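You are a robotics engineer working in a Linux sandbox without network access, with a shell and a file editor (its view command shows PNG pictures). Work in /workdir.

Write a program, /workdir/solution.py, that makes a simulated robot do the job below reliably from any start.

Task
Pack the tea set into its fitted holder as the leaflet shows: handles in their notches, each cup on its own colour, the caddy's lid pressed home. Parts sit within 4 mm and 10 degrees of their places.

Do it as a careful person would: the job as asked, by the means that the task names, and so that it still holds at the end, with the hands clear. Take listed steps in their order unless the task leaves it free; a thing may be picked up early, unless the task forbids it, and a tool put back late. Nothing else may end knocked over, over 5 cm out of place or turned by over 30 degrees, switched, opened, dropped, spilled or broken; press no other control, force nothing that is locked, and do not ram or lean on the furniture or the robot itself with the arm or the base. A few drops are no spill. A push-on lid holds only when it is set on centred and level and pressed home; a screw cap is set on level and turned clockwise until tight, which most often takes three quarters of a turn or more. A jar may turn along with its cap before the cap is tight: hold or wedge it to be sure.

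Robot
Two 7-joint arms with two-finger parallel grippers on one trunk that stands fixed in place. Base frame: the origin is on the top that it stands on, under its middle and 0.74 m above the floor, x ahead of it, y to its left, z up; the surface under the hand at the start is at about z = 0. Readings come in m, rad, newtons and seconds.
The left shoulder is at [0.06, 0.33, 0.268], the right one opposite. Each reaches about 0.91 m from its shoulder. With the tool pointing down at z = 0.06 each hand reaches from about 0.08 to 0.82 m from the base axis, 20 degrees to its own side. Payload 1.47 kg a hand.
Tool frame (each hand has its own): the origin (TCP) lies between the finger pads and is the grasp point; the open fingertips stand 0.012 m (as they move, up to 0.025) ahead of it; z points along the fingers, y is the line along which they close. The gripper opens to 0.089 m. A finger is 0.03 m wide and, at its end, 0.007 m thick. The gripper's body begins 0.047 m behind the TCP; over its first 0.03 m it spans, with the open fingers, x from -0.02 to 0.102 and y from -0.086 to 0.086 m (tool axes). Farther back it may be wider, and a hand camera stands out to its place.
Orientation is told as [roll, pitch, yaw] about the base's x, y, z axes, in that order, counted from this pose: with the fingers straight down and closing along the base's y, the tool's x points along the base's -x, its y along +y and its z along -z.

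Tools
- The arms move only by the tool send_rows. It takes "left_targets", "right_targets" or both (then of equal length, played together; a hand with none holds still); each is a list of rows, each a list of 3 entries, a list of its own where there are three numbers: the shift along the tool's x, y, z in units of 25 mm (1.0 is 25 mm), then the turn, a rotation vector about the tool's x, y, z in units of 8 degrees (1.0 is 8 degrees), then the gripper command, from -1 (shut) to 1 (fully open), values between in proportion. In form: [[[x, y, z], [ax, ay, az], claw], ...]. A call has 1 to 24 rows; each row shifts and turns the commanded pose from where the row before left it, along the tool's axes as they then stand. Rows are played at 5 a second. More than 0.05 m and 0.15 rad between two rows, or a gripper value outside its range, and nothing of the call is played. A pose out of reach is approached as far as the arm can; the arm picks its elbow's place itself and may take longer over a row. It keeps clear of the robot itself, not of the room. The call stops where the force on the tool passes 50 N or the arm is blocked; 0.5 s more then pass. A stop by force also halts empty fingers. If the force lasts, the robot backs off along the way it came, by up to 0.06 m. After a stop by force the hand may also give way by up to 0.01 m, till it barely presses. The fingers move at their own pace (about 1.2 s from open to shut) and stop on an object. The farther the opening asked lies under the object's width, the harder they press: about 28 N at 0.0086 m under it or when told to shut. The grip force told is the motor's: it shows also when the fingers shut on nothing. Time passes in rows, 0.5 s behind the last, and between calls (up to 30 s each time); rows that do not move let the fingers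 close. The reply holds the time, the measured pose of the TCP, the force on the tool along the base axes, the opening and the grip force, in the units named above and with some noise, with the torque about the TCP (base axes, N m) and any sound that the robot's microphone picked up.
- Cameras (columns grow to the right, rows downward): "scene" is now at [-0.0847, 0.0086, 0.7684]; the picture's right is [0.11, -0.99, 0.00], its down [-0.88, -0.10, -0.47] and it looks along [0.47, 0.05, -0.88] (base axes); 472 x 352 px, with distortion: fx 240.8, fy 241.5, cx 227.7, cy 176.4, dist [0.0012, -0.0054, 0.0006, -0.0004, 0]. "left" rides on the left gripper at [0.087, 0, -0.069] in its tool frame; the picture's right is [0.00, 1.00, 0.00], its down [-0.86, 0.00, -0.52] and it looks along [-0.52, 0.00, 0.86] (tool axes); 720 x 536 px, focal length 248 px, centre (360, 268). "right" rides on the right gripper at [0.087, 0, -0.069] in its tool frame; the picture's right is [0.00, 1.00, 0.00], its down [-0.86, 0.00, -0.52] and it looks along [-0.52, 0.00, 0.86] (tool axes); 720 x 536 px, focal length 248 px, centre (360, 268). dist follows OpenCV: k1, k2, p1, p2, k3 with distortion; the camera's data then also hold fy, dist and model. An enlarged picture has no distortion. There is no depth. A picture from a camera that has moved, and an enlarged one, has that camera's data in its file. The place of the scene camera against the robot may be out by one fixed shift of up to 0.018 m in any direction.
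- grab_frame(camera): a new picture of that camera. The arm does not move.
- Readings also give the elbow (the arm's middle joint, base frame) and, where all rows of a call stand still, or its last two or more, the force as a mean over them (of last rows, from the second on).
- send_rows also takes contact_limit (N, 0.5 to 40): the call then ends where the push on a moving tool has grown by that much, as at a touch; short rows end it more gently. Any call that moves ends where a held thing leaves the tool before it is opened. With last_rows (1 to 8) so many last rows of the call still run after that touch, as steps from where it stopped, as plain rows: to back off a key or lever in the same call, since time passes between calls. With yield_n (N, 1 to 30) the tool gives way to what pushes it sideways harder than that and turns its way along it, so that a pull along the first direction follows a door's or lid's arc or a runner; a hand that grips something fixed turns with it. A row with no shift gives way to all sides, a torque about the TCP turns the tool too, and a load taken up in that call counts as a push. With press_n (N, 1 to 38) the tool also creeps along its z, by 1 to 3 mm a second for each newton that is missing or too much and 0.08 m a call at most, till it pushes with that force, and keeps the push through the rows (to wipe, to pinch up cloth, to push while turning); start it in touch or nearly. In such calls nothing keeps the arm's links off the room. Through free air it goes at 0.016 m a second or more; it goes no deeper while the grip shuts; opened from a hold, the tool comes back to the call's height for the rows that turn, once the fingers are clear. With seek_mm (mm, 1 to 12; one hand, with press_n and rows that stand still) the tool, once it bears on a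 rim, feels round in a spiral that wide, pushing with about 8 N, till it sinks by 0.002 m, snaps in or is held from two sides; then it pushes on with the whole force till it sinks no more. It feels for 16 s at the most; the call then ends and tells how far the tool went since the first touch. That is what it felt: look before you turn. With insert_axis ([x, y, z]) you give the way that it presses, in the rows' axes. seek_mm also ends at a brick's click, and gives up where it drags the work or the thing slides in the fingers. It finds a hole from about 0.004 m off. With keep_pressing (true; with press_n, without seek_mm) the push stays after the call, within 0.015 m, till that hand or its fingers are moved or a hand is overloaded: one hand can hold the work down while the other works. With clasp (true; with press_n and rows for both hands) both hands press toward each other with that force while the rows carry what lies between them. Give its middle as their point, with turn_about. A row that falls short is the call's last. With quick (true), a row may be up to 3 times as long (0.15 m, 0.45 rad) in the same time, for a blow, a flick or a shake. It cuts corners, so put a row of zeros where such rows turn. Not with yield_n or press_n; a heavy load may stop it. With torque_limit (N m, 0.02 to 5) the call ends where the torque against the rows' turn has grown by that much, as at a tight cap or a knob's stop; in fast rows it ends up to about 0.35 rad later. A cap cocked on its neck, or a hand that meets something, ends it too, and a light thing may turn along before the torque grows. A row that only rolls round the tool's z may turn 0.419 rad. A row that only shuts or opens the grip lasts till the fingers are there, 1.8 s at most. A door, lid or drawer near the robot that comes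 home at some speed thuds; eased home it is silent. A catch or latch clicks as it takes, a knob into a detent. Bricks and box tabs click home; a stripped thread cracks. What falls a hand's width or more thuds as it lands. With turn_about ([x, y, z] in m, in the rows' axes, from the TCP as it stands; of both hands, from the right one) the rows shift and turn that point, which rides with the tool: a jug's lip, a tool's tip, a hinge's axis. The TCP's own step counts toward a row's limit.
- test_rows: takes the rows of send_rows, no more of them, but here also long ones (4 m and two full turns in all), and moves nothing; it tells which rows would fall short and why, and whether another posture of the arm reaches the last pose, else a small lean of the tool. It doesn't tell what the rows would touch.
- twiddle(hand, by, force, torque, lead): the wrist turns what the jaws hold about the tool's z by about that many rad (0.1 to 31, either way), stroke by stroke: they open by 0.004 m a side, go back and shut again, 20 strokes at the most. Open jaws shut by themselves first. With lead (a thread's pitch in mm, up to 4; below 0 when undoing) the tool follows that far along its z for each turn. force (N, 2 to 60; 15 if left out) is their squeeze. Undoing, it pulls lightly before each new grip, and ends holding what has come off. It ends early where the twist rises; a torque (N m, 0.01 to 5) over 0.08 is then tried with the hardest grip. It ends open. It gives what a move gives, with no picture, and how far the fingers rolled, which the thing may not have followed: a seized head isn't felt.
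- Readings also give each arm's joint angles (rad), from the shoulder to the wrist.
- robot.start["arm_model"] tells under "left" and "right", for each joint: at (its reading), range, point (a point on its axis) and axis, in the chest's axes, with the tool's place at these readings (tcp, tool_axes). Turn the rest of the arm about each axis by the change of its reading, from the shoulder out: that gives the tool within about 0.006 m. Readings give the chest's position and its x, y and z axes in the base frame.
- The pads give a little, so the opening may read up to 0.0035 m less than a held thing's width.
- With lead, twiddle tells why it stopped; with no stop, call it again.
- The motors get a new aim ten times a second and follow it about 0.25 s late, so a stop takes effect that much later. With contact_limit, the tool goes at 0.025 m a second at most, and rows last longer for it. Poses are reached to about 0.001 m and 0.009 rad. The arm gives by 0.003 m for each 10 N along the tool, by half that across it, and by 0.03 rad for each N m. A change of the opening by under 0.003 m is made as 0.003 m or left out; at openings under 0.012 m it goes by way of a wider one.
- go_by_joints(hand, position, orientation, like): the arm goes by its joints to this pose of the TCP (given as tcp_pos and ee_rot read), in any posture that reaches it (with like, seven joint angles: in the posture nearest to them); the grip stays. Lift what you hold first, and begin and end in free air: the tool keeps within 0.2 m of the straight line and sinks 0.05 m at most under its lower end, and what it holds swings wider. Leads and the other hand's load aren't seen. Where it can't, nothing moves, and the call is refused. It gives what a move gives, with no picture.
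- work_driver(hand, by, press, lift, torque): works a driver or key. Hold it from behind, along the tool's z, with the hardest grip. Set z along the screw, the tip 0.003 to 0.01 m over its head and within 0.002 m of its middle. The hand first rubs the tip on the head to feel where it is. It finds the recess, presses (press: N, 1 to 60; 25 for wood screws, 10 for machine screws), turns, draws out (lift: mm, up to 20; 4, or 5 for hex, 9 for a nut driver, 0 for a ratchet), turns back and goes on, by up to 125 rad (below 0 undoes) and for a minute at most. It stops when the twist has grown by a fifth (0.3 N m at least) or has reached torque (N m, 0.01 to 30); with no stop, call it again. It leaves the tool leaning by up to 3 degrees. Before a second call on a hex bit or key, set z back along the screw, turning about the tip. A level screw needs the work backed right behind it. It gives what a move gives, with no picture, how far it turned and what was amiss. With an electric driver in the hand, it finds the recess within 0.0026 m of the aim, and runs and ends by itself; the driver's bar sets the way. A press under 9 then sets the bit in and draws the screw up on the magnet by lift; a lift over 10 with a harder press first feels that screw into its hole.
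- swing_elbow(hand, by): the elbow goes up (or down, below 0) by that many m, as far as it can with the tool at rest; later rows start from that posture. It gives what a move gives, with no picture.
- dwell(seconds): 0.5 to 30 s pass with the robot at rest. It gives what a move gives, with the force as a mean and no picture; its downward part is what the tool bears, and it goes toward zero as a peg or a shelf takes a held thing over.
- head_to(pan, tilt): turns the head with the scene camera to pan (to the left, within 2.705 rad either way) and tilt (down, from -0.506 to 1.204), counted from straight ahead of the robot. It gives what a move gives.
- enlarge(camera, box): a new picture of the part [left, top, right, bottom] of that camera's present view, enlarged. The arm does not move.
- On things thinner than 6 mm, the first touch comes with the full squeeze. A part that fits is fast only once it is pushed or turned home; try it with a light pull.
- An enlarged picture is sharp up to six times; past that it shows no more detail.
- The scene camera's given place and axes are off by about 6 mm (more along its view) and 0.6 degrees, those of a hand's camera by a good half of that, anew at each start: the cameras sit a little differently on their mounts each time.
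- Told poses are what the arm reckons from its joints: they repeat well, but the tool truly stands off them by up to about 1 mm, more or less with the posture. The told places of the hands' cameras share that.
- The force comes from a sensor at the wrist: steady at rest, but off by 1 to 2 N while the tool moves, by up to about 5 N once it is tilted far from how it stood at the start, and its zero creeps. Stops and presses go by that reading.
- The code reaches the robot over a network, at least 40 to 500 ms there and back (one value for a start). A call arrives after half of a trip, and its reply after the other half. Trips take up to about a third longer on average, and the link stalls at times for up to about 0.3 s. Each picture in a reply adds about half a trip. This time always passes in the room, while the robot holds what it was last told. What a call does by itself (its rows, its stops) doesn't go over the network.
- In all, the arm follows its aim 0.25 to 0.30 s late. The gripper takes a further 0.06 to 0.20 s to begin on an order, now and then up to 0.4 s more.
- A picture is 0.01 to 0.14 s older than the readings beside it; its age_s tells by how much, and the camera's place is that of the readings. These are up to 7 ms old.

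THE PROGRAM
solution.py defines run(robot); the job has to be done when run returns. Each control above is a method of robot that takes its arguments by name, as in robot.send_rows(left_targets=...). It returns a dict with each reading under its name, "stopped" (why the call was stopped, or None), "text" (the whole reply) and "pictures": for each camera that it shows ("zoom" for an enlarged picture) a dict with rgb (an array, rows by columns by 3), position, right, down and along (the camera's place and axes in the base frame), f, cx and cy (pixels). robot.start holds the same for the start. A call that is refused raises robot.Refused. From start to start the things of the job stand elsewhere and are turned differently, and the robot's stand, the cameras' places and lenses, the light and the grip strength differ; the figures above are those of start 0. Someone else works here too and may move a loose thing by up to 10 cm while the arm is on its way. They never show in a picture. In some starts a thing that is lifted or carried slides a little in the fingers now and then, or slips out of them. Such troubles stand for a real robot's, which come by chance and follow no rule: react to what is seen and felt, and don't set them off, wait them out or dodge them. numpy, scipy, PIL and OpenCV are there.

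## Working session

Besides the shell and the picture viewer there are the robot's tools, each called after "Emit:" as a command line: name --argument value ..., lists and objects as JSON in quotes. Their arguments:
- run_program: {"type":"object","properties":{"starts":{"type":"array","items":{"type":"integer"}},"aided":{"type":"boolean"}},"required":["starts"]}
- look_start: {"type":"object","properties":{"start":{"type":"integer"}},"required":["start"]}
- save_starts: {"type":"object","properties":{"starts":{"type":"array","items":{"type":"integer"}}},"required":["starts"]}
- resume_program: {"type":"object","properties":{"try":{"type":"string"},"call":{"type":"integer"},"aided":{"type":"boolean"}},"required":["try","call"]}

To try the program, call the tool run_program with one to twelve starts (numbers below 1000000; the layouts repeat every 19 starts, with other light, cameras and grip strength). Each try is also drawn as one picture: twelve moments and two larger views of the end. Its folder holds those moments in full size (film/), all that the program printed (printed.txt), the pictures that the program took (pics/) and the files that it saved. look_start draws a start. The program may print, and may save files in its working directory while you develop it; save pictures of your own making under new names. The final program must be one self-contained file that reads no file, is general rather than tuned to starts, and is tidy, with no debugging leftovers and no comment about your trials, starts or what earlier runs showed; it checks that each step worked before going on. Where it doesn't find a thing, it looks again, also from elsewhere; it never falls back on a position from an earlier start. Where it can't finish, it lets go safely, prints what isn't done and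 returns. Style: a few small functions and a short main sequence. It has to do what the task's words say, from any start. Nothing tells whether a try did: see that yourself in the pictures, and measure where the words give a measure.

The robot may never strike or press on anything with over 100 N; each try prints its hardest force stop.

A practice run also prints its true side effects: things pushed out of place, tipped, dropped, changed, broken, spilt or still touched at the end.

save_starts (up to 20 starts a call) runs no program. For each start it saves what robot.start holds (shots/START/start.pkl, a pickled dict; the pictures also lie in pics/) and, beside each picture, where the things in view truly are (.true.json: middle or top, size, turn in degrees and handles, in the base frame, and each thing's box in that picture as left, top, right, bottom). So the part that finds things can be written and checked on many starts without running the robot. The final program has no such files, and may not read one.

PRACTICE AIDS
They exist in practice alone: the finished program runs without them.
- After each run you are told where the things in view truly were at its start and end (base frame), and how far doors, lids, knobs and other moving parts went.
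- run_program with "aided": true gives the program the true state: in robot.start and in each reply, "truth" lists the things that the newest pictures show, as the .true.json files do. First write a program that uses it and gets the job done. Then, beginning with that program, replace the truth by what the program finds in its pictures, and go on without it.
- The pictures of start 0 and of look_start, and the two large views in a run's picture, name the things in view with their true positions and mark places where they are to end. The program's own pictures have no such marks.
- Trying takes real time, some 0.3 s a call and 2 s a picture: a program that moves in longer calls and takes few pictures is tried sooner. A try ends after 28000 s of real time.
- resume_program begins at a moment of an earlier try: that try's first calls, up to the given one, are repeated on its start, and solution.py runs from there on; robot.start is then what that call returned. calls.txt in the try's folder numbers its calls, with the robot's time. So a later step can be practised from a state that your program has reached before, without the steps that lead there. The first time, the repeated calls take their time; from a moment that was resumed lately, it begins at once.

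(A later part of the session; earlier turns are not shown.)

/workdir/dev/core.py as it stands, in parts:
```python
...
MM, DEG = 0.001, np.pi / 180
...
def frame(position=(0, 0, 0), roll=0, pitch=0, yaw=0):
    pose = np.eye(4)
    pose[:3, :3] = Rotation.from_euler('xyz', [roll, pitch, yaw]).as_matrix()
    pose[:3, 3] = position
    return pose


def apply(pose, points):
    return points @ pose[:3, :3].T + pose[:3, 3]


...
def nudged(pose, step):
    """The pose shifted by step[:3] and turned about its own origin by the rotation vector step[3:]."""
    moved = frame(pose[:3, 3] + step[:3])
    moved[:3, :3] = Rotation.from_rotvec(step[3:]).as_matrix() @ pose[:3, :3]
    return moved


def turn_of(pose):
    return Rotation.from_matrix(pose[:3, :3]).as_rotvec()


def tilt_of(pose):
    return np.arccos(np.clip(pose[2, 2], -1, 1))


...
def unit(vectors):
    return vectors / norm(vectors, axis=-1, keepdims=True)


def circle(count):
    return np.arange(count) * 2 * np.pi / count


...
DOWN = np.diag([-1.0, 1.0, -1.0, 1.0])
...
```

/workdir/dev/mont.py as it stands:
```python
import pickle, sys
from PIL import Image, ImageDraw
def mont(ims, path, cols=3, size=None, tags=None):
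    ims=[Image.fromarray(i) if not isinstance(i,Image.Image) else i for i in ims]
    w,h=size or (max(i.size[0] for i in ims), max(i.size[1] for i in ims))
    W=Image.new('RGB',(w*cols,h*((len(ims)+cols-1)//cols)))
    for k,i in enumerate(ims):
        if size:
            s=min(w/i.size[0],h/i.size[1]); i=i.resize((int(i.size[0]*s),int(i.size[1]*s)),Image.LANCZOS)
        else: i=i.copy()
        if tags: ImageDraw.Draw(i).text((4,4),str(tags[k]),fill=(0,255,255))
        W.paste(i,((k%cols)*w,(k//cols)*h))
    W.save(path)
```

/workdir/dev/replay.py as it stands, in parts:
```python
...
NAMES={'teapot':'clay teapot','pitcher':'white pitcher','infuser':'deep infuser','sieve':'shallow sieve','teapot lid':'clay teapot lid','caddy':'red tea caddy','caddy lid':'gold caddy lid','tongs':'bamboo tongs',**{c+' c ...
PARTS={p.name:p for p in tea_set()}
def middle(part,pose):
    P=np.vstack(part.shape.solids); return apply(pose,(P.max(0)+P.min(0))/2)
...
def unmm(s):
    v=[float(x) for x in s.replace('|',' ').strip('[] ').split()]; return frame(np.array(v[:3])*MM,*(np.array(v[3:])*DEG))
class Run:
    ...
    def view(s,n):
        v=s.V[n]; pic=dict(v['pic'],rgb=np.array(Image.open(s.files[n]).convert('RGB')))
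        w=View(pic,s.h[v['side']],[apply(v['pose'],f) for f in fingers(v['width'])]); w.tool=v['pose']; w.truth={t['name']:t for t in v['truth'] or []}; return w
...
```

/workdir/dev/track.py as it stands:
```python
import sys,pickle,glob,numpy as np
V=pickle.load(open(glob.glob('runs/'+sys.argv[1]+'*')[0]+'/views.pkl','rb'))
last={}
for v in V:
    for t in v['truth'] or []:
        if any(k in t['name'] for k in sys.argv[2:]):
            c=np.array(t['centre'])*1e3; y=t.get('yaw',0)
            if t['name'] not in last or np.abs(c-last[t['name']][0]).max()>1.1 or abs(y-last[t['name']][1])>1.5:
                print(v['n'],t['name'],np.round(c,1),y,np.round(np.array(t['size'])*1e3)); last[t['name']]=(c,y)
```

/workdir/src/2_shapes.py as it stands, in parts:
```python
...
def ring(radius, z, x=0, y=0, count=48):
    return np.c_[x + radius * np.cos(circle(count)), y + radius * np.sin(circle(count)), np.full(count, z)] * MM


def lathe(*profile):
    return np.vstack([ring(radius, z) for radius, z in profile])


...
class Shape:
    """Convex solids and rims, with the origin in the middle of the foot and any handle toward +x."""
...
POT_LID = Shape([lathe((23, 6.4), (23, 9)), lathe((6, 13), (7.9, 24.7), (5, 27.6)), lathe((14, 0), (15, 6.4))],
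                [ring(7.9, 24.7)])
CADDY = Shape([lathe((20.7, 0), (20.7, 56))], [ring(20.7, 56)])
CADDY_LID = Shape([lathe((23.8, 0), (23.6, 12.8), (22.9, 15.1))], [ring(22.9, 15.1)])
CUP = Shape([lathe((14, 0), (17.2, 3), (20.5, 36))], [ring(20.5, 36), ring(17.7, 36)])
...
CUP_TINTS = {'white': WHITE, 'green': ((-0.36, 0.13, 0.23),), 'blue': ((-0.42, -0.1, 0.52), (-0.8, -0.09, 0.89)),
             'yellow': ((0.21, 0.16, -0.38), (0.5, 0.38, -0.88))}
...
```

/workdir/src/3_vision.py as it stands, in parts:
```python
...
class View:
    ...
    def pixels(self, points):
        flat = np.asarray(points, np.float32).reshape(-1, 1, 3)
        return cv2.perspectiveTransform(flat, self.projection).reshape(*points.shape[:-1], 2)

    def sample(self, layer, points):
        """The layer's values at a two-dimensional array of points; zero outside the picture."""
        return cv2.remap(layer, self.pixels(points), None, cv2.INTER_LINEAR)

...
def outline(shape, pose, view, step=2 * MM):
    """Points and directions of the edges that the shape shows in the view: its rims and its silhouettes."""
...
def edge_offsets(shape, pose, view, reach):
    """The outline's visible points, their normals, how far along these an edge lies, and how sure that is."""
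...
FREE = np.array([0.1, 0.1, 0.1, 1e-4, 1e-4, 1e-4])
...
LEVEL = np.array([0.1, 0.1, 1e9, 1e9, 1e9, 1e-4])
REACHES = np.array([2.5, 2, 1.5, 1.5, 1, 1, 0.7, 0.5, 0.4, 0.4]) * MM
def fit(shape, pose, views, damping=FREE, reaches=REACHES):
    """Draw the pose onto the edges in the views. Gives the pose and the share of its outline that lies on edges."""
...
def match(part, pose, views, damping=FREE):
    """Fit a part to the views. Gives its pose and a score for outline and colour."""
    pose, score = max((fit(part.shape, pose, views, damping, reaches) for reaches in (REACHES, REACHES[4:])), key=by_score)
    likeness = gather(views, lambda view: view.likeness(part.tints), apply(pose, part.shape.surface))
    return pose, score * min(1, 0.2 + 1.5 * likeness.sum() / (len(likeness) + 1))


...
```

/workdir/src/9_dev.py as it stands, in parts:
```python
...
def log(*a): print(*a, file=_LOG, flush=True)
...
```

```bash
cd /workdir && sed -n 234,250p runs/012_start41/log.txt | cut -c1-420; tail -14 runs/012_start41/log.txt | cut -c1-420; grep -n "test_rows" runs/012_start41/calls.txt | tail -3 | cut -c1-300
```

```text
held white cup [-0.0 -0.7 46.4 | -0.3 0.4 165.1] slid [0.1 0.4 -1.1 | 0.2 0.1 0.0] 0.57
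   rows right 34 {} [361.3 55.1 120.8 | 0.2 0.6 -139.9] off [1.1 -0.9 0.2 | 0.1 0.2 -0.2] w 39.2 [ 0.   0.1 -0.3] None 536.5 
   rows right 34 {} [328.8 126.1 95.1 | 0.1 0.7 -128.7] off [-25.7 54.3 -2.3 | 0.1 0.2 8.6] w 39.2 [-0.5  0.4 -0.4] None 538.2 
   rows right 4 {} [328.7 125.8 95.0 | 0.1 0.7 -128.7] off [-26.0 54.4 -2.2 | 0.1 0.2 8.6] w 39.2 [-0.3  0.4 -0.2] None 539.0 
   rows right 4 {} [328.7 125.8 95.0 | 0.1 0.7 -128.7] off [-26.0 54.4 -2.2 | 0.1 0.2 8.6] w 39.2 [-0.3  0.2 -0.3] None 539.8 
   rows right 2 {} [328.8 125.9 95.0 | 0.4 0.4 -128.7] off [0.1 0.0 0.0 | -0.3 -0.3 -0.0] w 48.4 [-0.4  0.2 -0.1] None 541.3 
   rows right 7 {} [329.0 125.6 144.7 | 0.4 0.4 -128.7] off [-0.1 0.3 0.3 | 0.0 0.0 -0.0] w 48.4 [-0.2  0.3 -0.1] None 543.3 
SETBACK white cup the arm fell short
   rows right 3 {} [328.3 125.6 200.5 | 0.3 0.7 -128.7] off [-0.4 -0.5 -0.5 | 0.1 0.3 0.0] w 48.4 [-0.4  0.2 -0.2] None 544.5 
   rows right 32 {} [400.8 -399.1 304.2 | 0.2 0.0 -169.5] off [0.3 0.1 -1.0 | -0.2 -0.1 0.1] w 48.4 [-0.1  0.3 -0.1] None 550.2 
   rows right 32 {} [320.9 -480.0 331.3 | 0.2 0.0 -179.7] off [0.9 0.0 -1.3 | -0.2 0.0 -0.3] w 48.4 [-0.1  0.2 -0.1] None 552.4 
   rows left 18 {} [329.7 125.8 219.9 | 0.1 0.1 62.8] off [0.1 -0.7 0.1 | -0.1 0.1 0.1] w 88.9 [-0.1 -0.4 -0.1] None 556.7 
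   pic 227 left
   rows left 14 {} [329.7 125.7 220.0 | -0.1 0.1 143.0] off [0.8 0.0 0.0 | 0.1 0.1 -0.2] w 88.9 [ 0.4 -0.4  0. ] None 560.3 
   pic 229 left
   rows left 13 {} [329.8 126.6 219.8 | -0.0 0.1 -136.9] off [0.8 0.2 0.2 | 0.0 0.1 -0.3] w 88.9 [-0.3 -0.3  0. ] None 563.8 
   pic 231 left
   rows right 23 {} [320.5 -480.6 328.2 | -0.1 0.1 -179.8] off [0.5 0.6 1.8 | 0.1 0.1 -0.2] w 48.0 [-0.3  0.4 -0.2] None 741.6 
plan tongs right (0, 180, 0) (0, 180, 0) 2.89 5.51 tries 1
   rows right 36 {} [529.8 -97.0 165.6 | -0.1 -0.6 -111.4] off [0.0 1.0 0.4 | 0.3 -0.2 0.2] w 25.3 [ 0.   0.5 -0.1] None 749.5 
   rows right 36 {} [479.3 102.3 110.0 | 0.0 -0.3 -87.8] off [-54.1 21.2 -13.9 | 0.4 0.3 6.4] w 25.3 [-0.4  0.2 -0.1] None 752.0 
   rows right 3 {} [479.4 102.9 109.9 | -0.0 -0.2 -87.9] off [-53.5 21.4 -13.8 | 0.4 0.3 6.5] w 25.3 [-0.3  0.1 -0.1] None 752.8 
   rows right 3 {} [479.2 102.9 109.8 | 0.0 -0.2 -87.8] off [-53.5 21.2 -13.7 | 0.4 0.4 6.4] w 25.3 [ 0.1  0.2 -0.1] None 753.6 
   rows right 2 {} [479.2 102.9 109.8 | 0.0 -0.2 -87.8] off [0.0 0.0 0.0 | -0.0 0.0 -0.0] w 20.0 [-0.1  0.3 -0.2] None 754.9 
   rows right 7 {} [480.2 101.9 126.6 | 0.0 -0.2 -87.8] off [-0.9 1.0 33.2 | -0.0 0.0 -0.0] w 20.0 [-0.4  0.2 -0.4] None 756.1 
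   rows right 5 {} [480.5 100.8 138.7 | 0.5 -0.3 -88.4] off [-2.1 1.2 21.1 | -0.5 -0.1 0.6] w 20.0 [-0.2  0.2 -0.5] None 757.2 
   rows right 4 {} [481.1 100.8 146.6 | 0.4 0.3 -88.3] off [-2.1 1.8 13.2 | -0.4 0.5 0.5] w 20.0 [-0.3  0.4 -0.1] None 758.2 
SETBACK tongs the arm fell short
   rows right 3 {} [482.7 99.8 158.2 | 0.3 0.2 -88.4] off [-1.3 1.3 41.8 | 0.1 -0.1 0.1] w 20.0 [-0.2  0.  -0.1] None 759.0 
   rows right 3 {} [483.4 99.2 170.8 | 0.4 0.2 -88.9] off [-1.8 2.0 29.2 | -0.0 -0.1 0.6] w 20.0 [-0.1  0.2 -0.2] None 759.9 
   rows right 2 {} [484.1 97.9 181.0 | 0.4 0.3 -88.9] off [-3.1 2.8 19.0 | -0.0 0.1 0.6] w 20.0 [-0.3  0.2 -0.2] None 760.7 
319:319 712.6 s test_rows
336:336 743.3 s test_rows
337:337 743.4 s test_rows
```

```bash
cd /workdir && python dev/track.py 012_start42 holder caddy; ./H 012_start42 1 22; grep -n "plan caddy right" runs/012_start42/log.txt | head -1;  ./L 012_start42 "plan caddy right" 40 200
```

```text
6 red tea caddy [ 469. -245.   34.] 175.0 [42. 42. 56.]
6 gold caddy lid [ 328. -500.   14.] -75.0 [49. 49. 15.]
6 fitted tea holder [ 320. -120.   20.] -90.0 [280. 190.  28.]
141 red tea caddy [ 469. -245.   49.] 175.0 [42. 42. 56.]
143 red tea caddy [ 369. -220.   78.] -140.0 [42. 42. 56.]
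150 red tea caddy [ 371. -219.   79.] -140.0 [42. 42. 56.]
162 red tea caddy [ 364. -234.   54.] -156.0 [42. 42. 56.]
175 red tea caddy [ 364. -234.   69.] -156.0 [42. 42. 56.]
177 red tea caddy [ 369. -222.   78.] -163.0 [42. 42. 56.]
179 red tea caddy [ 369. -221.   80.] -163.0 [42. 42. 56.]
196 red tea caddy [ 361. -231.   52.] -176.0 [42. 42. 56.]
274 red tea caddy [ 361. -198.   55.] -107.0 [42. 42. 56.]
274 fitted tea holder [ 326. -113.   20.] -88.0 [280. 190.  28.]
283 red tea caddy [ 362. -198.   55.] -112.0 [42. 42. 56.]
23:holder right [320.1 -120.2 34.0 | -0.0 -0.0 -0.1] mount [-0.1 -0.9 2.3 | -0.2 0.1 -0.3] 0.58
46:holder left [320.1 -119.9 34.0 | -0.0 -0.0 -0.0] mount [2.3 0.7 -5.8 | -0.1 -0.2 -0.2] 0.44
47:found teapot [425.3 99.7 6.8 | -0.2 0.5 110.1] 0.47
48:found pitcher [247.3 112.2 6.2 | 0.3 0.2 -80.2] 0.67
49:found infuser [454.3 204.2 6.5 | 0.2 -0.4 0.3] 0.65
50:found sieve [269.3 237.2 6.6 | 0.1 -0.6 0.0] 0.68
51:found teapot lid [351.4 257.1 6.8 | 0.1 -1.2 -0.0] 0.46
52:found caddy [469.3 -245.5 6.1 | -0.2 0.1 -0.0] 0.67
53:found caddy lid [326.7 -499.9 6.9 | -1.0 7.0 0.1] 0.69
54:found white cup [494.6 -439.7 6.4 | -0.9 -1.6 0.0] 0.78
55:found green cup [330.5 -389.4 5.9 | 2.8 11.2 -0.0] 0.75
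56:found blue cup [188.3 -467.5 3.6 | 0.8 -17.6 -0.0] 0.64
57:found yellow cup [349.5 -330.8 6.3 | -0.8 0.4 -0.0] 0.68
58:found tongs [465.6 -120.2 6.6 | 1.7 -0.3 -90.2] 0.70
59:leaflet [540.2 -135.5 0.0 | 0.0 -0.0 -0.0] 0.5844787538460621
60:plan teapot left (0, 150, 0) (0, 150, 0) 0.35 0.84 tries 1
63:close teapot [425.0 99.5 5.7 | -0.1 0.1 109.9] moved [0.0 0.4 -1.1 | 0.0 -0.4 -0.3] 0.46
69:held teapot [-0.7 -0.4 40.3 | -0.4 0.3 150.0] slid [0.1 0.9 0.7 | 0.3 0.2 -0.2] 0.47
73:held teapot [-0.3 -0.4 40.1 | -0.3 0.1 149.9] slid [0.3 -0.2 0.1 | -0.1 -0.2 0.1] 0.60
74:hover [319.9 -120.4 34.2 | -0.0 -0.0 -0.0] 0.56 off [-0.3 -0.6 -0.1 | -0.4 -0.3 0.0]
77:lowered teapot [-0.5 1.2 0.0 | 0.1 0.2 0.1]
81:check teapot [-0.6 0.5 0.3 | 0.0 0.0 0.1] 0.65
176:plan caddy right (0, 195, 0) (0, -30, 0) 0.00 0.01 tries 1
176:plan caddy right (0, 195, 0) (0, -30, 0) 0.00 0.01 tries 1
177-   rows right 16 [469.6 -245.2 119.8 | 0.2 -0.2 -165.0] off [0.2 -0.0 0.0 | -0.0 -0.0 0.0] w 54.0 [ 0.7 -0.1  0.4] 309.2 
178-   pic 136 right
179-close caddy [468.4 -245.1 3.1 | -0.0 -0.4 0.0] moved [-0.9 0.4 -3.0 | 0.2 -0.5 0.0] 0.69
180-   rows right 2 [467.4 -245.7 102.1 | 0.0 0.3 -165.0] off [-0.7 0.4 -0.3 | 0.1 -0.1 0.0] w 54.0 [0.9 0.6 0.6] 310.7 
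181-   rows right 12 c5 [467.9 -245.5 56.4 | -0.1 0.2 -165.0] off [-0.2 0.3 0.4 | 0.2 -0.1 0.0] w 54.0 [ 0.4 -0.1  0.8] 313.8 
182-   rows right 2 [467.9 -245.5 56.6 | 0.0 0.3 -165.0] off [0.0 -0.0 -0.2 | -0.1 0.1 -0.0] w 42.0 [0.4 0.1 0.9] 315.6 
183-   rows right 3 [468.2 -245.7 72.0 | 0.0 0.2 -165.0] off [0.2 0.3 -0.4 | 0.0 -0.1 -0.0] w 42.0 [0.8 0.2 0.1] 316.9 
184-   pic 141 right
185-held caddy [-1.3 0.1 55.2 | -0.6 -1.9 -165.0] slid [-1.4 -0.7 -1.7 | 0.7 -1.8 0.0] 0.51
186-   rows right 9 [368.6 -219.7 100.9 | 0.1 -2.4 -120.2] off [0.2 -1.0 0.2 | -0.1 -0.4 0.1] w 42.0 [0.6 0.  0. ] 319.9 
187-   pic 143 right
188-held caddy [-2.3 -0.1 55.9 | -1.2 -1.9 -165.0] slid [-1.1 -0.1 -0.7 | 0.7 0.0 0.0] 0.50
189-hover [320.3 -119.8 34.2 | -0.0 -0.0 -0.1] 0.61 off [-1.6 0.4 -1.4 | 0.5 0.3 -0.1]
190-   rows right 2 [369.5 -219.2 101.4 | 0.6 -2.2 -120.2] off [-0.6 -0.1 0.7 | 0.1 0.0 0.1] w 42.0 [ 0.3  0.1 -0.1] 321.5 
191-   pic 145 right
192-held caddy [-2.4 0.2 55.9 | -0.6 -2.1 -165.0] slid [0.1 -0.3 -0.0 | -0.7 -0.2 0.0] 0.53
193-hover [320.2 -119.6 34.1 | -0.0 -0.0 -0.1] 0.62 off [-0.2 -0.4 -0.8 | -0.6 -0.2 -0.1]
194-   rows right 2 [370.4 -218.9 95.6 | 0.0 -1.9 -120.1] off [-0.0 0.4 -0.7 | 0.0 0.3 0.1] w 42.0 [0.6 0.4 0. ] 323.0 
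195-   rows right 6 c5 [370.5 -218.7 85.3 | 0.0 -1.8 -120.1] off [-0.3 0.4 -13.4 | 0.0 0.4 0.1] w 42.0 [0.6 0.5 0.7] stopped in row 5 (right hand): the force on the tool changed by as much as was aske
196-lowered caddy [0.7 -0.2 9.4 | 0.1 -0.4 -0.1]
197-   rows right 4 [369.2 -218.6 102.2 | 0.3 -2.8 -119.7] off [-0.4 -0.8 -0.3 | -0.3 -0.6 -0.4] w 42.0 [ 0.9  0.4 -0.3] 326.1 
198-   rows right 2 [370.6 -219.1 101.4 | 0.1 -2.1 -120.4] off [-0.1 0.7 0.5 | -0.1 0.1 0.3] w 42.0 [ 0.9 -0.2  0. ] 327.2 
199-   pic 150 right
200-held caddy [-2.2 -0.0 55.8 | -0.8 -2.3 -165.0] slid [0.1 0.2 0.1 | 0.2 -0.1 -0.0] 0.53
201-hover [320.1 -119.8 34.2 | -0.0 -0.0 -0.1] 0.63 off [0.5 -0.2 -0.8 | 0.1 -0.2 -0.3]
202-   rows right 2 [369.7 -219.0 94.7 | -0.2 -2.3 -120.1] off [-0.2 -0.2 0.2 | 0.4 0.1 -0.0] w 42.0 [0.5 0.2 0. ] 328.8 
203-   rows right 6 c5 [370.5 -218.9 85.3 | -0.1 -2.3 -120.1] off [-0.3 0.5 -13.4 | 0.3 0.1 -0.0] w 42.0 [ 0.7 -0.2  0.6] stopped in row 5 (right hand): the force on the tool changed by as much as was
204-lowered caddy [0.4 -0.1 9.4 | 0.3 -0.0 -0.0]
205-   rows right 4 [369.7 -218.8 101.9 | 0.3 -2.2 -120.1] off [-0.1 -0.3 0.0 | -0.1 0.2 -0.0] w 42.0 [ 0.8  0.  -0.2] 331.9 
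206-   rows right 2 [369.7 -218.6 101.7 | 0.5 -2.7 -120.1] off [0.1 -0.4 0.2 | -0.3 -0.3 -0.0] w 42.0 [ 0.8 -0.3 -0.1] 333.0 
207-   pic 155 right
208-held caddy [-1.9 -0.4 55.6 | -1.3 -2.4 -165.0] slid [0.2 0.5 0.2 | 0.5 -0.2 -0.0] 0.53
209-hover [320.2 -119.7 34.2 | -0.0 -0.0 -0.1] 0.62 off [-0.2 0.6 -0.3 | 0.1 -0.0 -0.0]
210-   rows right 2 [369.7 -218.6 94.8 | 0.4 -2.7 -120.1] off [-0.1 -0.5 -0.1 | 0.2 -0.0 -0.0] w 42.0 [0.7 0.2 0.1] 334.7 
211-   rows right 6 c5 [370.7 -218.7 85.3 | 0.5 -2.6 -120.1] off [-0.3 0.6 -13.6 | 0.1 0.0 -0.0] w 42.0 [1.1 0.2 1. ] stopped in row 5 (right hand): the force on the tool changed by as much as was ask
212-lowered caddy [0.5 -0.3 9.6 | 0.1 -0.0 0.0]
213-   rows right 4 [370.1 -219.1 101.7 | 0.5 -2.6 -120.2] off [-0.3 0.1 0.0 | 0.1 0.1 0.1] w 42.0 [0.8 0.  0.1] 337.9 
214-   rows right 2 [370.0 -219.1 101.6 | 0.5 -2.7 -120.1] off [-0.0 -0.1 0.1 | -0.0 -0.1 -0.1] w 49.5 [ 0.7 -0.1  0.7] 339.2 
215-   rows right 7 [370.0 -219.5 151.8 | 0.5 -2.6 -120.2] off [-0.4 0.2 -0.2 | 0.0 0.1 0.1] w 49.5 [0.6 0.2 0.4] 341.4 
216-SETBACK caddy it does not go into its seat
```

```bash
cd /workdir && cat dev/show.py; cat > dev/near.py <<'E'
# collect near views: (run, kind, part name, pic n, logged pose)
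import sys; sys.path.insert(0,'dev')
from replay import *
import re
def entries(d):
    n=None; out=[]; tool=None
    for l in open(glob.glob('runs/'+d+'*')[0]+'/log.txt'):
        if l.startswith('   pic'): n=int(l.split()[1])
        m=re.match(r'(close|held|check) (.*?) (\[.*?\]).* (-?[\d.]+)$',l)
        if m: out.append((m[1],m[2],n,unmm(m[3]),float(m[4])))
    return out
E
cat > /tmp/c.py <<'E'
import sys; sys.path.insert(0,'dev')
from near import *; from mont import mont
ims=[];tags=[]
for d in ('012_start42','012_start40'):
    R=Run(d); seen=set()
    for kind,name,n,T,q in entries(d):
        if name in('caddy','teapot lid') and (kind,name) not in seen and kind!='check':
            seen.add((kind,name)); v=R.view(n); p=PARTS[name]
            if kind=='held': T=v.tool@T
            u=v.pixels(apply(T,p.shape.surface)); c=(u.min(0)+u.max(0))/2; h=int((u.max(0)-u.min(0)).max()/2+12); k=420/(2*h)
            M=np.array([[k,0,210-k*c[0]],[0,k,210-k*c[1]]]); im=cv2.warpAffine((v.rgb**.7*255).astype(np.uint8),M,(420,420),flags=cv2.INTER_CUBIC)
            for a in v.pixels(outline(p.shape,T,v,3*MM)[0]): cv2.circle(im,tuple(int(x) for x in M@np.r_[a,1]),1,(0,255,255),-1)
            ims.append(im); tags.append(f'{d} {kind} {n}')
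mont(ims,'view/a.png',4,None,tags)
E
python /tmp/c.py
```

```text
from core import *
from mont import mont
def crop(v,centre,items,half=.05,size=240):
    im=(v.rgb*255).astype(np.uint8); c=v.pixels(np.array([centre]))[0]; r=half*v.lens[0,0]/norm(np.array(centre)-v.camera[:3,3]); k=size/(2*r)
    A=np.array([[k,0,size/2-k*c[0]],[0,k,size/2-k*c[1]]]); im=cv2.warpAffine(im,A,(size,size),flags=cv2.INTER_CUBIC)
    for sh,p,col in items:
        for u in v.pixels(outline(sh,p,v,3*MM)[0])@A[:,:2].T+A[:,2]: cv2.circle(im,(int(u[0]*16),int(u[1]*16)),14,col,-1,cv2.LINE_AA,4)
    return im
```

View /workdir/view/a.png

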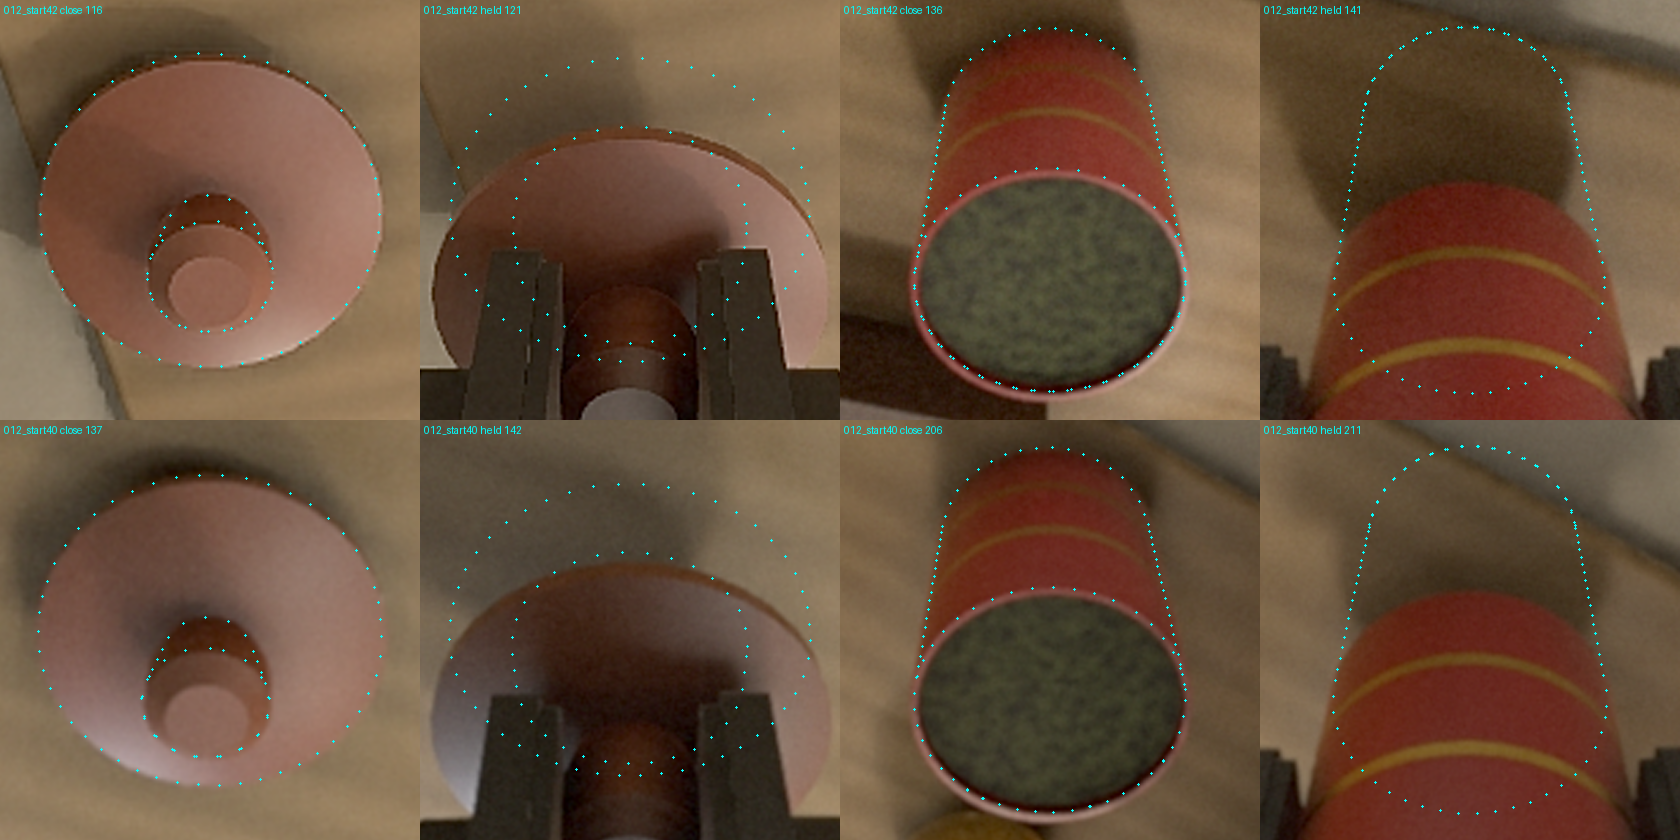

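```bash
cd /workdir && cat > dev/near.py <<'E'
# collect near views with the true pose of flat-standing parts
import sys; sys.path.insert(0,'dev')
from replay import *
import re,os
def entries(d):
    n=None; out=[]
    for l in open(glob.glob('runs/'+d+'*')[0]+'/log.txt'):
        if l.startswith('   pic'): n=int(l.split()[1])
        m=re.match(r'(close|held|check) (.*?) (\[.*?\]).* (-?[\d.]+)$',l)
        if m: out.append((m[1],m[2],n,unmm(m[3])@(DOWN if m[1]=='held' else np.eye(4)),float(m[4])))
    return out
def collect(runs,skip=()):
    """per part: list of (tag, kind, view, pose with true height)"""
    out={}
    for d in runs:
        R=Run(d); flat={}
        for kind,name,n,T,q in entries(d):
            side=R.V[n]['side']
            if (d,side) in skip: continue
            p=PARTS[name]
            if kind=='close':
                v=R.view(n); t=v.truth.get(NAMES[name]); flat[name]=None
                if t and q>.3 and tilt_of(T)<6*DEG and abs(t['centre'][2]-middle(p,frame((0,0,.006)))[2])<.0008 and norm(np.array(t['centre'])-middle(p,T))<.006:
                    P=frame((*T[:2,3],.006),yaw=np.arctan2(T[1,0],T[0,0])); flat[name]=[P,None,0]
                    out.setdefault(name,[]).append((f'{d}:{n}','close',v,P,np.array(t['centre'])))
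                    # tool pose when the jaws shut
                    L=open(R.d+'/log.txt').read().split(f'   pic {n} ')[1].split('\n'); rows=[l for l in L if l.startswith('   rows')]
                    flat[name][1]=unmm(rows[2].split('[')[1].split(']')[0])@DOWN
            elif kind=='held' and flat.get(name) and flat[name][2]<2:
                v=R.view(n); flat[name][2]+=1
                out[name].append((f'{d}:{n}','held',v,v.tool@inv(flat[name][1])@flat[name][0],None))
            elif kind=='check': flat[name]=None
    return out
RUNS=['010_start20','012_start38','012_start40','012_start41','012_start42','012_start43','012_start45']
SKIP=[('012_start41','left')]
E
cat > /tmp/d.py <<'E'
import sys; sys.path.insert(0,'dev')
from near import *
D=collect(RUNS,SKIP)
for name,L in D.items():
    p=PARTS[name]
    for kind in('close','held'):
        E=[]
        for tag,k,v,P,c in L:
            if k==kind:
                T,q=match(p,P,[v]); E.append([(T[2,3]-P[2,3])/MM,(turn_of(inv(v.tool)@T@inv(P)@v.tool)[1])/DEG,q])
        E=np.array(E); print('%-11s %-5s dz'%(name,kind),np.round(E[:,0],1),'pitch %.1f±%.1f'%(E[:,1].mean(),E[:,1].std()),'q %.2f'%E[:,2].mean())
E
python /tmp/d.py
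```

```text
teapot      close dz [-0.3  0.2 -0.1 -0.3 -1.  -0.5] pitch 0.3±0.3 q 0.49
teapot      held  dz [0.1 0.3 0.5 0.7 0.7 0.9 0.5 0.6 0.7 0.8 0.5 0.5] pitch 0.2±0.3 q 0.54
pitcher     close dz [-0.   0.   0.3  0.5 -0.4 -0.1] pitch 0.1±0.1 q 0.66
pitcher     held  dz [ 0.2  0.2  0.3  0.3  0.3  0.5  0.5  0.1  0.  -0.1  0.1] pitch 0.1±0.1 q 0.49
infuser     close dz [-0.2 -0.1 -0.2  0.1] pitch -0.3±0.3 q 0.63
infuser     held  dz [-0.2  0.6 -0.5  0.4  0.   1.9  0.6  0.6] pitch -0.2±0.4 q 0.61
sieve       close dz [ 0.5  1.1 -0.  -0.5] pitch -0.0±0.4 q 0.56
sieve       held  dz [-0.6 -0.7  0.2  0.3  0.1 -0.5 -0.6 -0.5] pitch -0.7±0.3 q 0.57
teapot lid  close dz [-0.9  0.1 -1.7 -0.8 -0.7] pitch -0.8±0.3 q 0.47
teapot lid  held  dz [-0.4 -0.1  0.   0.4  0.1  0.4  0.   0.3  0.3  0.4] pitch -0.1±0.5 q 0.43
caddy       close dz [-2.7 -2.3 -3.1 -2.2 -3.  -2.8 -2.6] pitch 0.6±0.3 q 0.72
caddy       held  dz [-1.  -0.8 -0.5 -0.6  0.1 -0.1 -1.4 -1.5 -0.6 -0.9 -0.8 -0.7 -0.7 -0.4] pitch 0.8±0.2 q 0.65
caddy lid   close dz [0.2 0.3 0.2 0.8] pitch -4.1±1.0 q 0.65
caddy lid   held  dz [-0.1  0.3  0.6  1.1 -0.4 -0.2 -0.1 -0.2] pitch -0.5±0.6 q 0.55
white cup   close dz [ 0.3  0.2  1.2  0.6  0.9 -0.3  1. ] pitch 0.2±0.2 q 0.76
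white cup   held  dz [-0.1 -0.1  0.1 -0.1  0.8  0.3 -0.6  0.3  0.2  0.1  0.1  0.4 -0.2] pitch 0.1±0.2 q 0.61
blue cup    close dz [-2.5 -2.3 -1.3] pitch -1.0±1.2 q 0.70
blue cup    held  dz [-0.2 -0.2 -0.  -0.4 -0.5 -0.1] pitch 1.0±0.9 q 0.68
yellow cup  close dz [ 0.1  0.  -0.3 -0.6 -0.4 -0.3  0.2] pitch 0.4±0.2 q 0.71
yellow cup  held  dz [-0.4 -0.  -0.2  0.2  0.1  0.8 -1.1 -0.6 -0.1  0.4 -0.3 -0.4 -0.9 -0.1] pitch 0.3±0.2 q 0.62
green cup   close dz [-0.9 -0.5 -1.3 -1.5 -1.2] pitch 0.5±0.2 q 0.52
green cup   held  dz [-0.1  0.5  0.5  0.8 -1.1 -0.8 -0.3  0.9 -0.3 -2.5] pitch 1.0±1.3 q 0.46
```

```bash
cd /workdir && cat >> dev/near.py <<'E'
def zoom(v,shape,T,size=400,dots=True):
    u=v.pixels(apply(T,shape.surface)); c=(u.min(0)+u.max(0))/2; h=int((u.max(0)-u.min(0)).max()/2+8); k=size/(2*h)
    M=np.array([[k,0,size/2-k*c[0]],[0,k,size/2-k*c[1]]]); im=cv2.warpAffine((v.rgb**.7*255).astype(np.uint8),M,(size,size),flags=cv2.INTER_CUBIC)
    if dots:
        for a in v.pixels(outline(shape,T,v,4*MM)[0]): cv2.circle(im,tuple(int(x) for x in M@np.r_[a,1]),1,(0,255,255),-1)
    return im
E
cat > /tmp/c.py <<'E'
import sys; sys.path.insert(0,'dev')
from near import *; from mont import mont
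D=collect(RUNS,SKIP); ims=[];tags=[]
for name in ('caddy lid','blue cup','green cup','caddy'):
    p=PARTS[name]
    for kind,i in(('close',0),('close',-1),('held',1),('held',-1)):
        tag,k,v,P,c=[e for e in D[name] if e[1]==kind][i]
        ims.append(zoom(v,p.shape,fit(p.shape,P,[v],LEVEL)[0])); tags.append(tag)
mont(ims,'view/a.png',4,None,tags)
E
python /tmp/c.py
```

```text
(no output)
```

View /workdir/view/a.png

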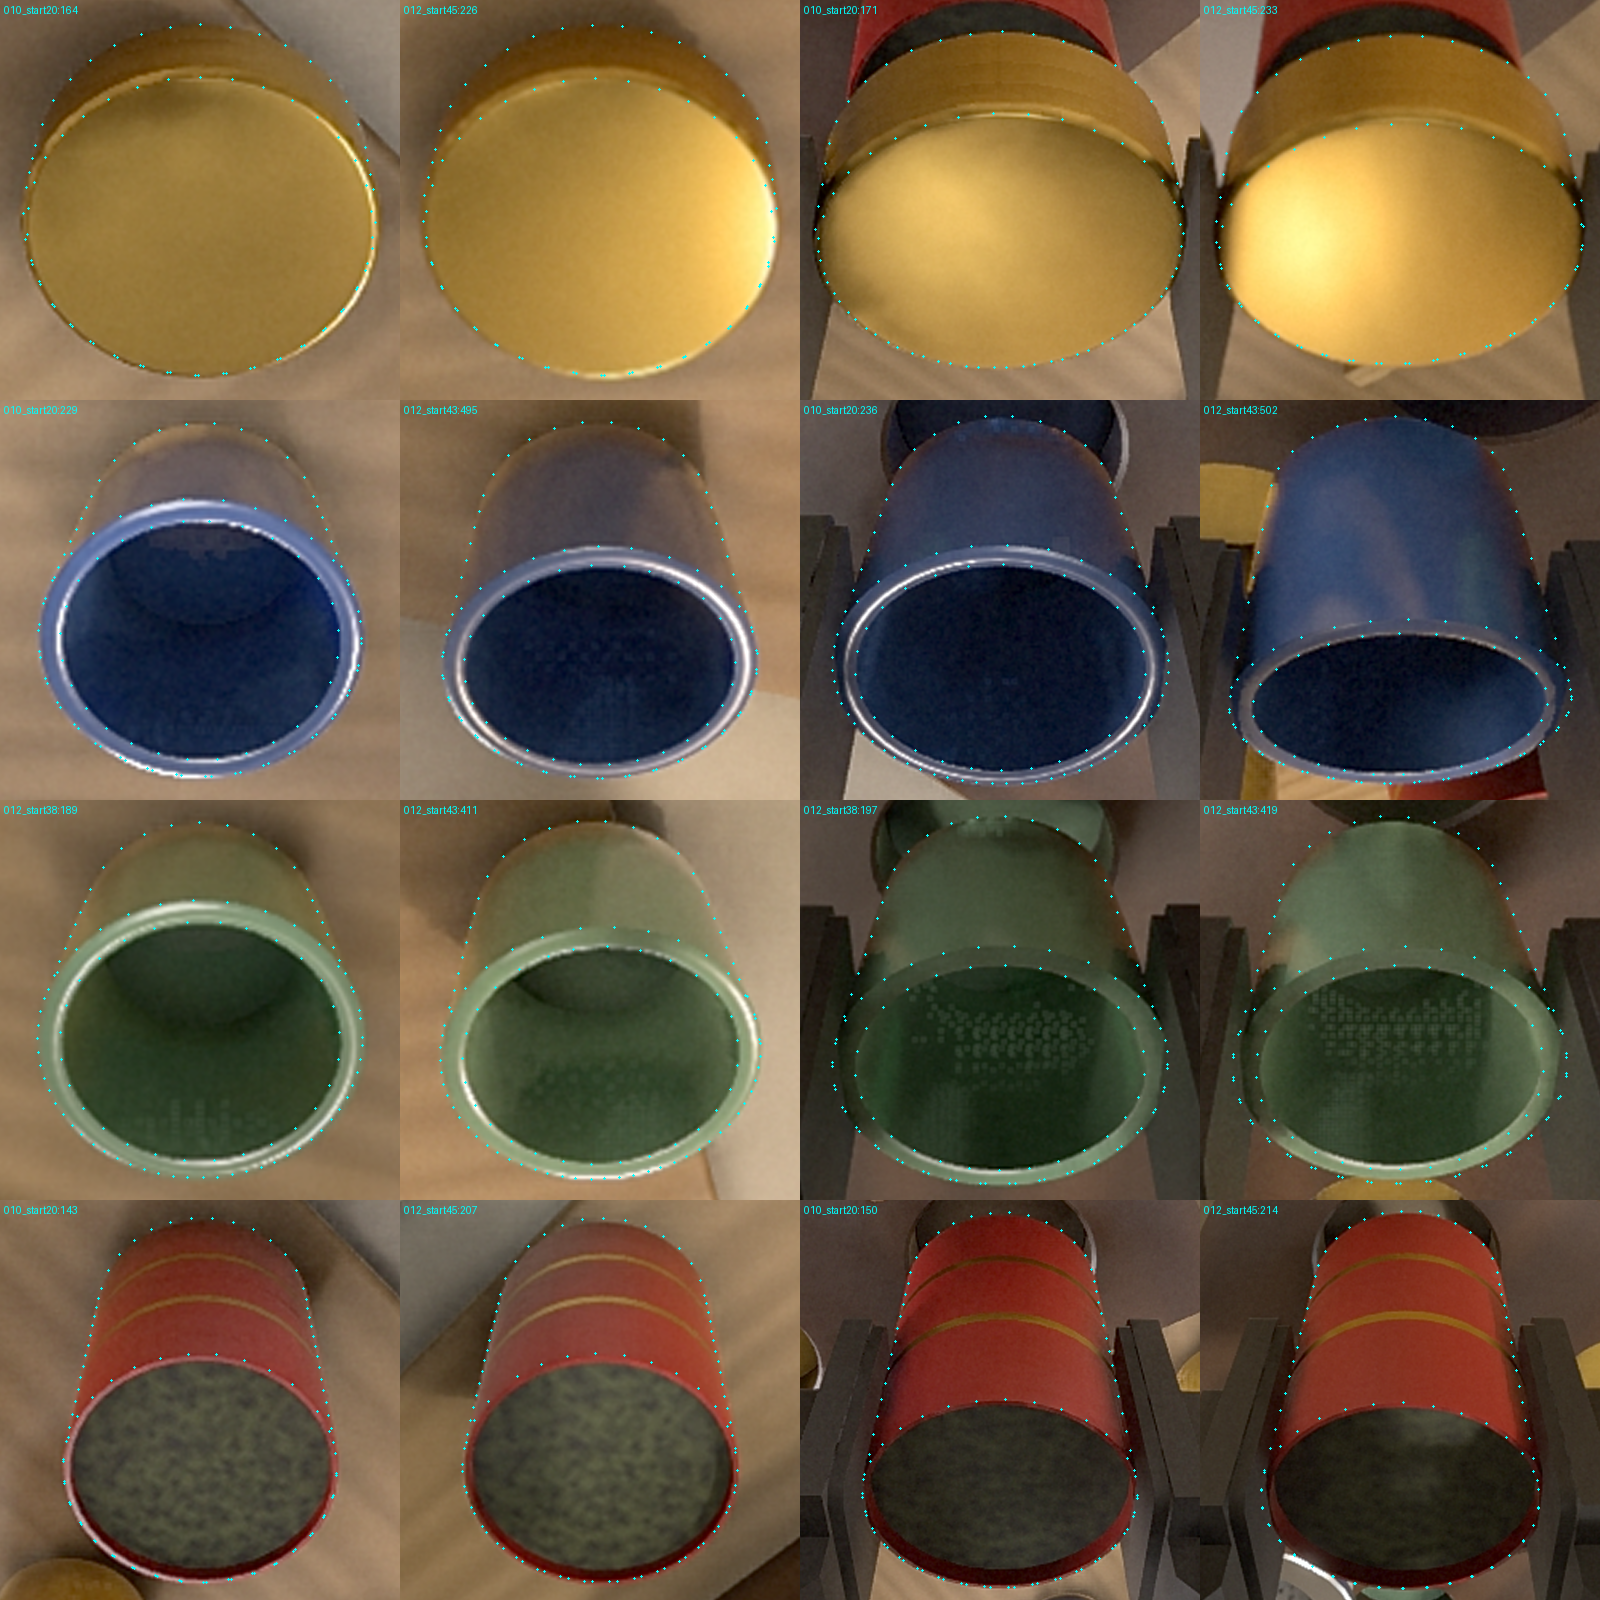

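```bash
cd /workdir && cat > dev/refine.py <<'E'
import sys; sys.path.insert(0,'dev')
from near import *
def refine(L,knots,solids,rims,fixed=(),tie=(),its=8):
    K=np.array(knots,float)
    def build(): return Shape([lathe(*K[list(s)]) for s in solids],[ring(*K[i]) for i in rims])
    segs=[(i,i) for i in range(len(K))]+[(a,b) for s in solids for a in s for b in s if a<b]
    poses=[e[3] for e in L]
    for it in range(its):
        S=build(); n=2*len(K); A=np.eye(n)*.5; b=np.zeros(n)
        for i,(tag,kind,v,P,c) in enumerate(L):
            poses[i]=T=fit(S,poses[i],[v],LEVEL,REACHES[4:] if it==0 else REACHES[-3:])[0]
            pts,nr,off,w=edge_offsets(S,T,v,.4*MM); q=apply(inv(T),pts)/MM; nl=nr@T[:3,:3]
            rz=np.c_[norm(q[:,:2],axis=1),q[:,2]]; nrz=np.c_[(nl[:,:2]*unit(q[:,:2])).sum(1),nl[:,2]]
            J=np.zeros((len(pts),n+2)); J[:,n:]=nr[:,:2]
            for j,x in enumerate(rz):
                best=None
                for a,c2 in segs:
                    d=K[c2]-K[a]; t=np.clip((x-K[a])@d/(d@d+1e-9),0,1); e=norm(K[a]+t*d-x)+.1*(a!=c2)
                    if best is None or e<best[0]: best=(e,a,c2,t)
                _,a,c2,t=best; J[j,2*a:2*a+2]+=(1-t)*nrz[j]; J[j,2*c2:2*c2+2]+=t*nrz[j]
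            H=J.T@(J*w[:,None]); g=J.T@(w*off/MM); X=H[:n,n:]@inv(H[n:,n:])
            A+=H[:n,:n]-X@H[n:,:n]; b+=g[:n]-X@g[n:]
        for k,c in fixed: A[2*k+c,2*k+c]+=1e6
        for t in tie:
            for k in t[1:]:
                e=np.zeros(n); e[2*k]=1; e[2*t[0]]=-1; A+=1e5*np.outer(e,e)
        K+=1.3*np.linalg.solve(A,b).reshape(-1,2)
    print(np.round(K,2).tolist()); return build()
def judge(D,name,S):
    for kind in('close','held'):
        E=[]
        for tag,k,v,P,c in D[name]:
            if k==kind:
                for st in ((0,0,0,0,0,0),(.001,0,-.002,.02,.02,0)):
                    T,q=max((fit(S,nudged(P,np.array(st)),[v],FREE,r) for r in (REACHES,REACHES[4:])),key=by_score); E.append([(T[2,3]-P[2,3])/MM,(turn_of(inv(v.tool)@T@inv(P)@v.tool)[1])/DEG,q])
        E=np.array(E); print('%-11s %-5s dz %.1f±%.1f (%.1f)'%(name,kind,E[:,0].mean(),E[:,0].std(),abs(E[:,0]).max()),'pitch %.1f±%.1f'%(E[:,1].mean(),E[:,1].std()),'q %.2f min %.2f'%(E[:,2].mean(),E[:,2].min()))
E
cat > /tmp/e.py <<'E'
import sys; sys.path.insert(0,'dev')
from refine import *
D=collect(RUNS,SKIP)
L=D['caddy']; P=[fit(CADDY,e[3],[e[2]],LEVEL)[0] for e in L]
sc=[]
for z in np.arange(10,50,.5):
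    t=0
    for e,T in zip(L,P):
        pts=ring(21,z); pts=pts[(pts[:,:2]@unit(apply(inv(T),e[2].camera[:3,3])[:2]))>.012]
        c=e[2].sample(e[2].image,apply(T,pts)[None])[0]; t+=(c[:,1]/c[:,0]).mean()
    sc.append((z,round(t/len(L),2)))
print([(float(a),float(b)) for a,b in sc if b>.66])
judge(D,'caddy',CADDY)
S=refine(L,[(20.9,0),(20.9,56),(19.8,56)],[(0,1)],[1,2],fixed=[(0,1)],tie=[(0,1)]); judge(D,'caddy',S)
judge(D,'caddy lid',CADDY_LID)
S=refine(D['caddy lid'],[(23.8,0),(23.7,13.5),(22.9,15.1)],[(0,1,2)],[1],fixed=[(0,1)]); judge(D,'caddy lid',S)
S=refine(D['caddy lid'],[(23.8,0),(23.7,13.5),(22.9,15.1)],[(0,1,2)],[1,2],fixed=[(0,1)]); judge(D,'caddy lid',S)
S=refine(D['caddy lid'],[(23.8,0),(23.7,14)],[(0,1)],[1],fixed=[(0,1)]); judge(D,'caddy lid',S)
judge(D,'teapot lid',POT_LID)
k=[(23,6.4),(23,9),(6,13),(7.9,24.7),(5,27.6),(14,0),(15,6.4)]
S=refine(D['teapot lid'],k,[(0,1),(2,3,4),(5,6)],[1,3,4],tie=[(0,1)]); judge(D,'teapot lid',S)
S=refine(D['teapot lid'],k,[(0,1),(2,3,4),(5,6)],[1,3],tie=[(0,1)]); judge(D,'teapot lid',S)
D['cup']=sum((D[c+' cup'] for c in CUP_TINTS),[])
judge(D,'cup',CUP)
S=refine(D['cup'][::2],[(14,0),(17.2,3),(20.5,36),(17.7,36)],[(0,1,2)],[2,3],fixed=[(0,1)]); judge(D,'cup',S)
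E
python /tmp/e.py
```

```text
[(36.0, 0.6800000071525574), (36.5, 0.7099999785423279), (37.0, 0.7099999785423279), (37.5, 0.6899999976158142)]
caddy       close dz -3.0±1.0 (6.6) pitch 0.7±0.5 q 0.72 min 0.68
caddy       held  dz -1.6±1.5 (5.2) pitch 0.9±1.0 q 0.65 min 0.35
[[20.56, 0.0], [20.55, 55.73], [20.07, 55.99]]
caddy       close dz -1.5±1.1 (5.2) pitch 0.5±0.5 q 0.76 min 0.72
caddy       held  dz -1.1±1.8 (4.6) pitch 0.9±0.8 q 0.66 min 0.35
caddy lid   close dz 0.4±0.3 (0.8) pitch -4.2±0.8 q 0.65 min 0.61
caddy lid   held  dz 0.1±0.5 (1.1) pitch -0.5±0.6 q 0.65 min 0.58
[[23.74, -0.0], [23.59, 13.93], [23.48, 14.94]]
caddy lid   close dz -0.2±0.3 (0.8) pitch -0.4±0.6 q 0.65 min 0.62
caddy lid   held  dz 0.4±0.7 (2.0) pitch 0.9±1.0 q 0.58 min 0.53
[[23.8, -0.0], [23.69, 13.98], [23.07, 15.24]]
caddy lid   close dz -0.1±0.3 (0.5) pitch -1.1±0.7 q 0.67 min 0.63
caddy lid   held  dz -0.1±0.5 (0.9) pitch 0.1±0.7 q 0.62 min 0.56
[[23.71, -0.0], [23.55, 14.9]]
caddy lid   close dz -0.4±0.2 (0.8) pitch -1.5±0.6 q 0.67 min 0.64
caddy lid   held  dz 0.1±0.6 (1.3) pitch 0.4±0.7 q 0.62 min 0.56
teapot lid  close dz -0.9±0.5 (1.7) pitch -1.0±0.6 q 0.47 min 0.41
teapot lid  held  dz 0.3±0.3 (0.9) pitch -0.8±1.3 q 0.46 min 0.36
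[[23.04, 7.18], [23.04, 9.32], [6.78, 14.05], [7.81, 24.91], [5.07, 28.08], [14.0, 0.0], [15.0, 6.4]]
teapot lid  close dz -0.2±0.4 (0.6) pitch -0.3±0.3 q 0.51 min 0.46
teapot lid  held  dz 0.2±0.4 (1.5) pitch -0.6±2.5 q 0.51 min 0.39
[[23.03, 7.25], [23.03, 9.39], [6.75, 14.08], [7.81, 24.98], [5.14, 28.02], [14.0, 0.0], [15.0, 6.4]]
teapot lid  close dz -0.3±0.3 (0.7) pitch -0.5±0.4 q 0.51 min 0.46
teapot lid  held  dz 0.3±0.4 (1.7) pitch -1.0±2.5 q 0.50 min 0.40
cup         close dz -0.9±1.8 (9.4) pitch 0.4±0.7 q 0.71 min 0.58
cup         held  dz -0.3±0.8 (3.1) pitch 0.6±1.0 q 0.61 min 0.46
[[14.16, -0.0], [17.64, 3.77], [20.52, 35.69], [17.64, 35.86]]
cup         close dz -0.9±1.9 (9.5) pitch -0.0±0.8 q 0.71 min 0.59
cup         held  dz -0.2±0.9 (3.8) pitch 0.4±0.9 q 0.61 min 0.46
```

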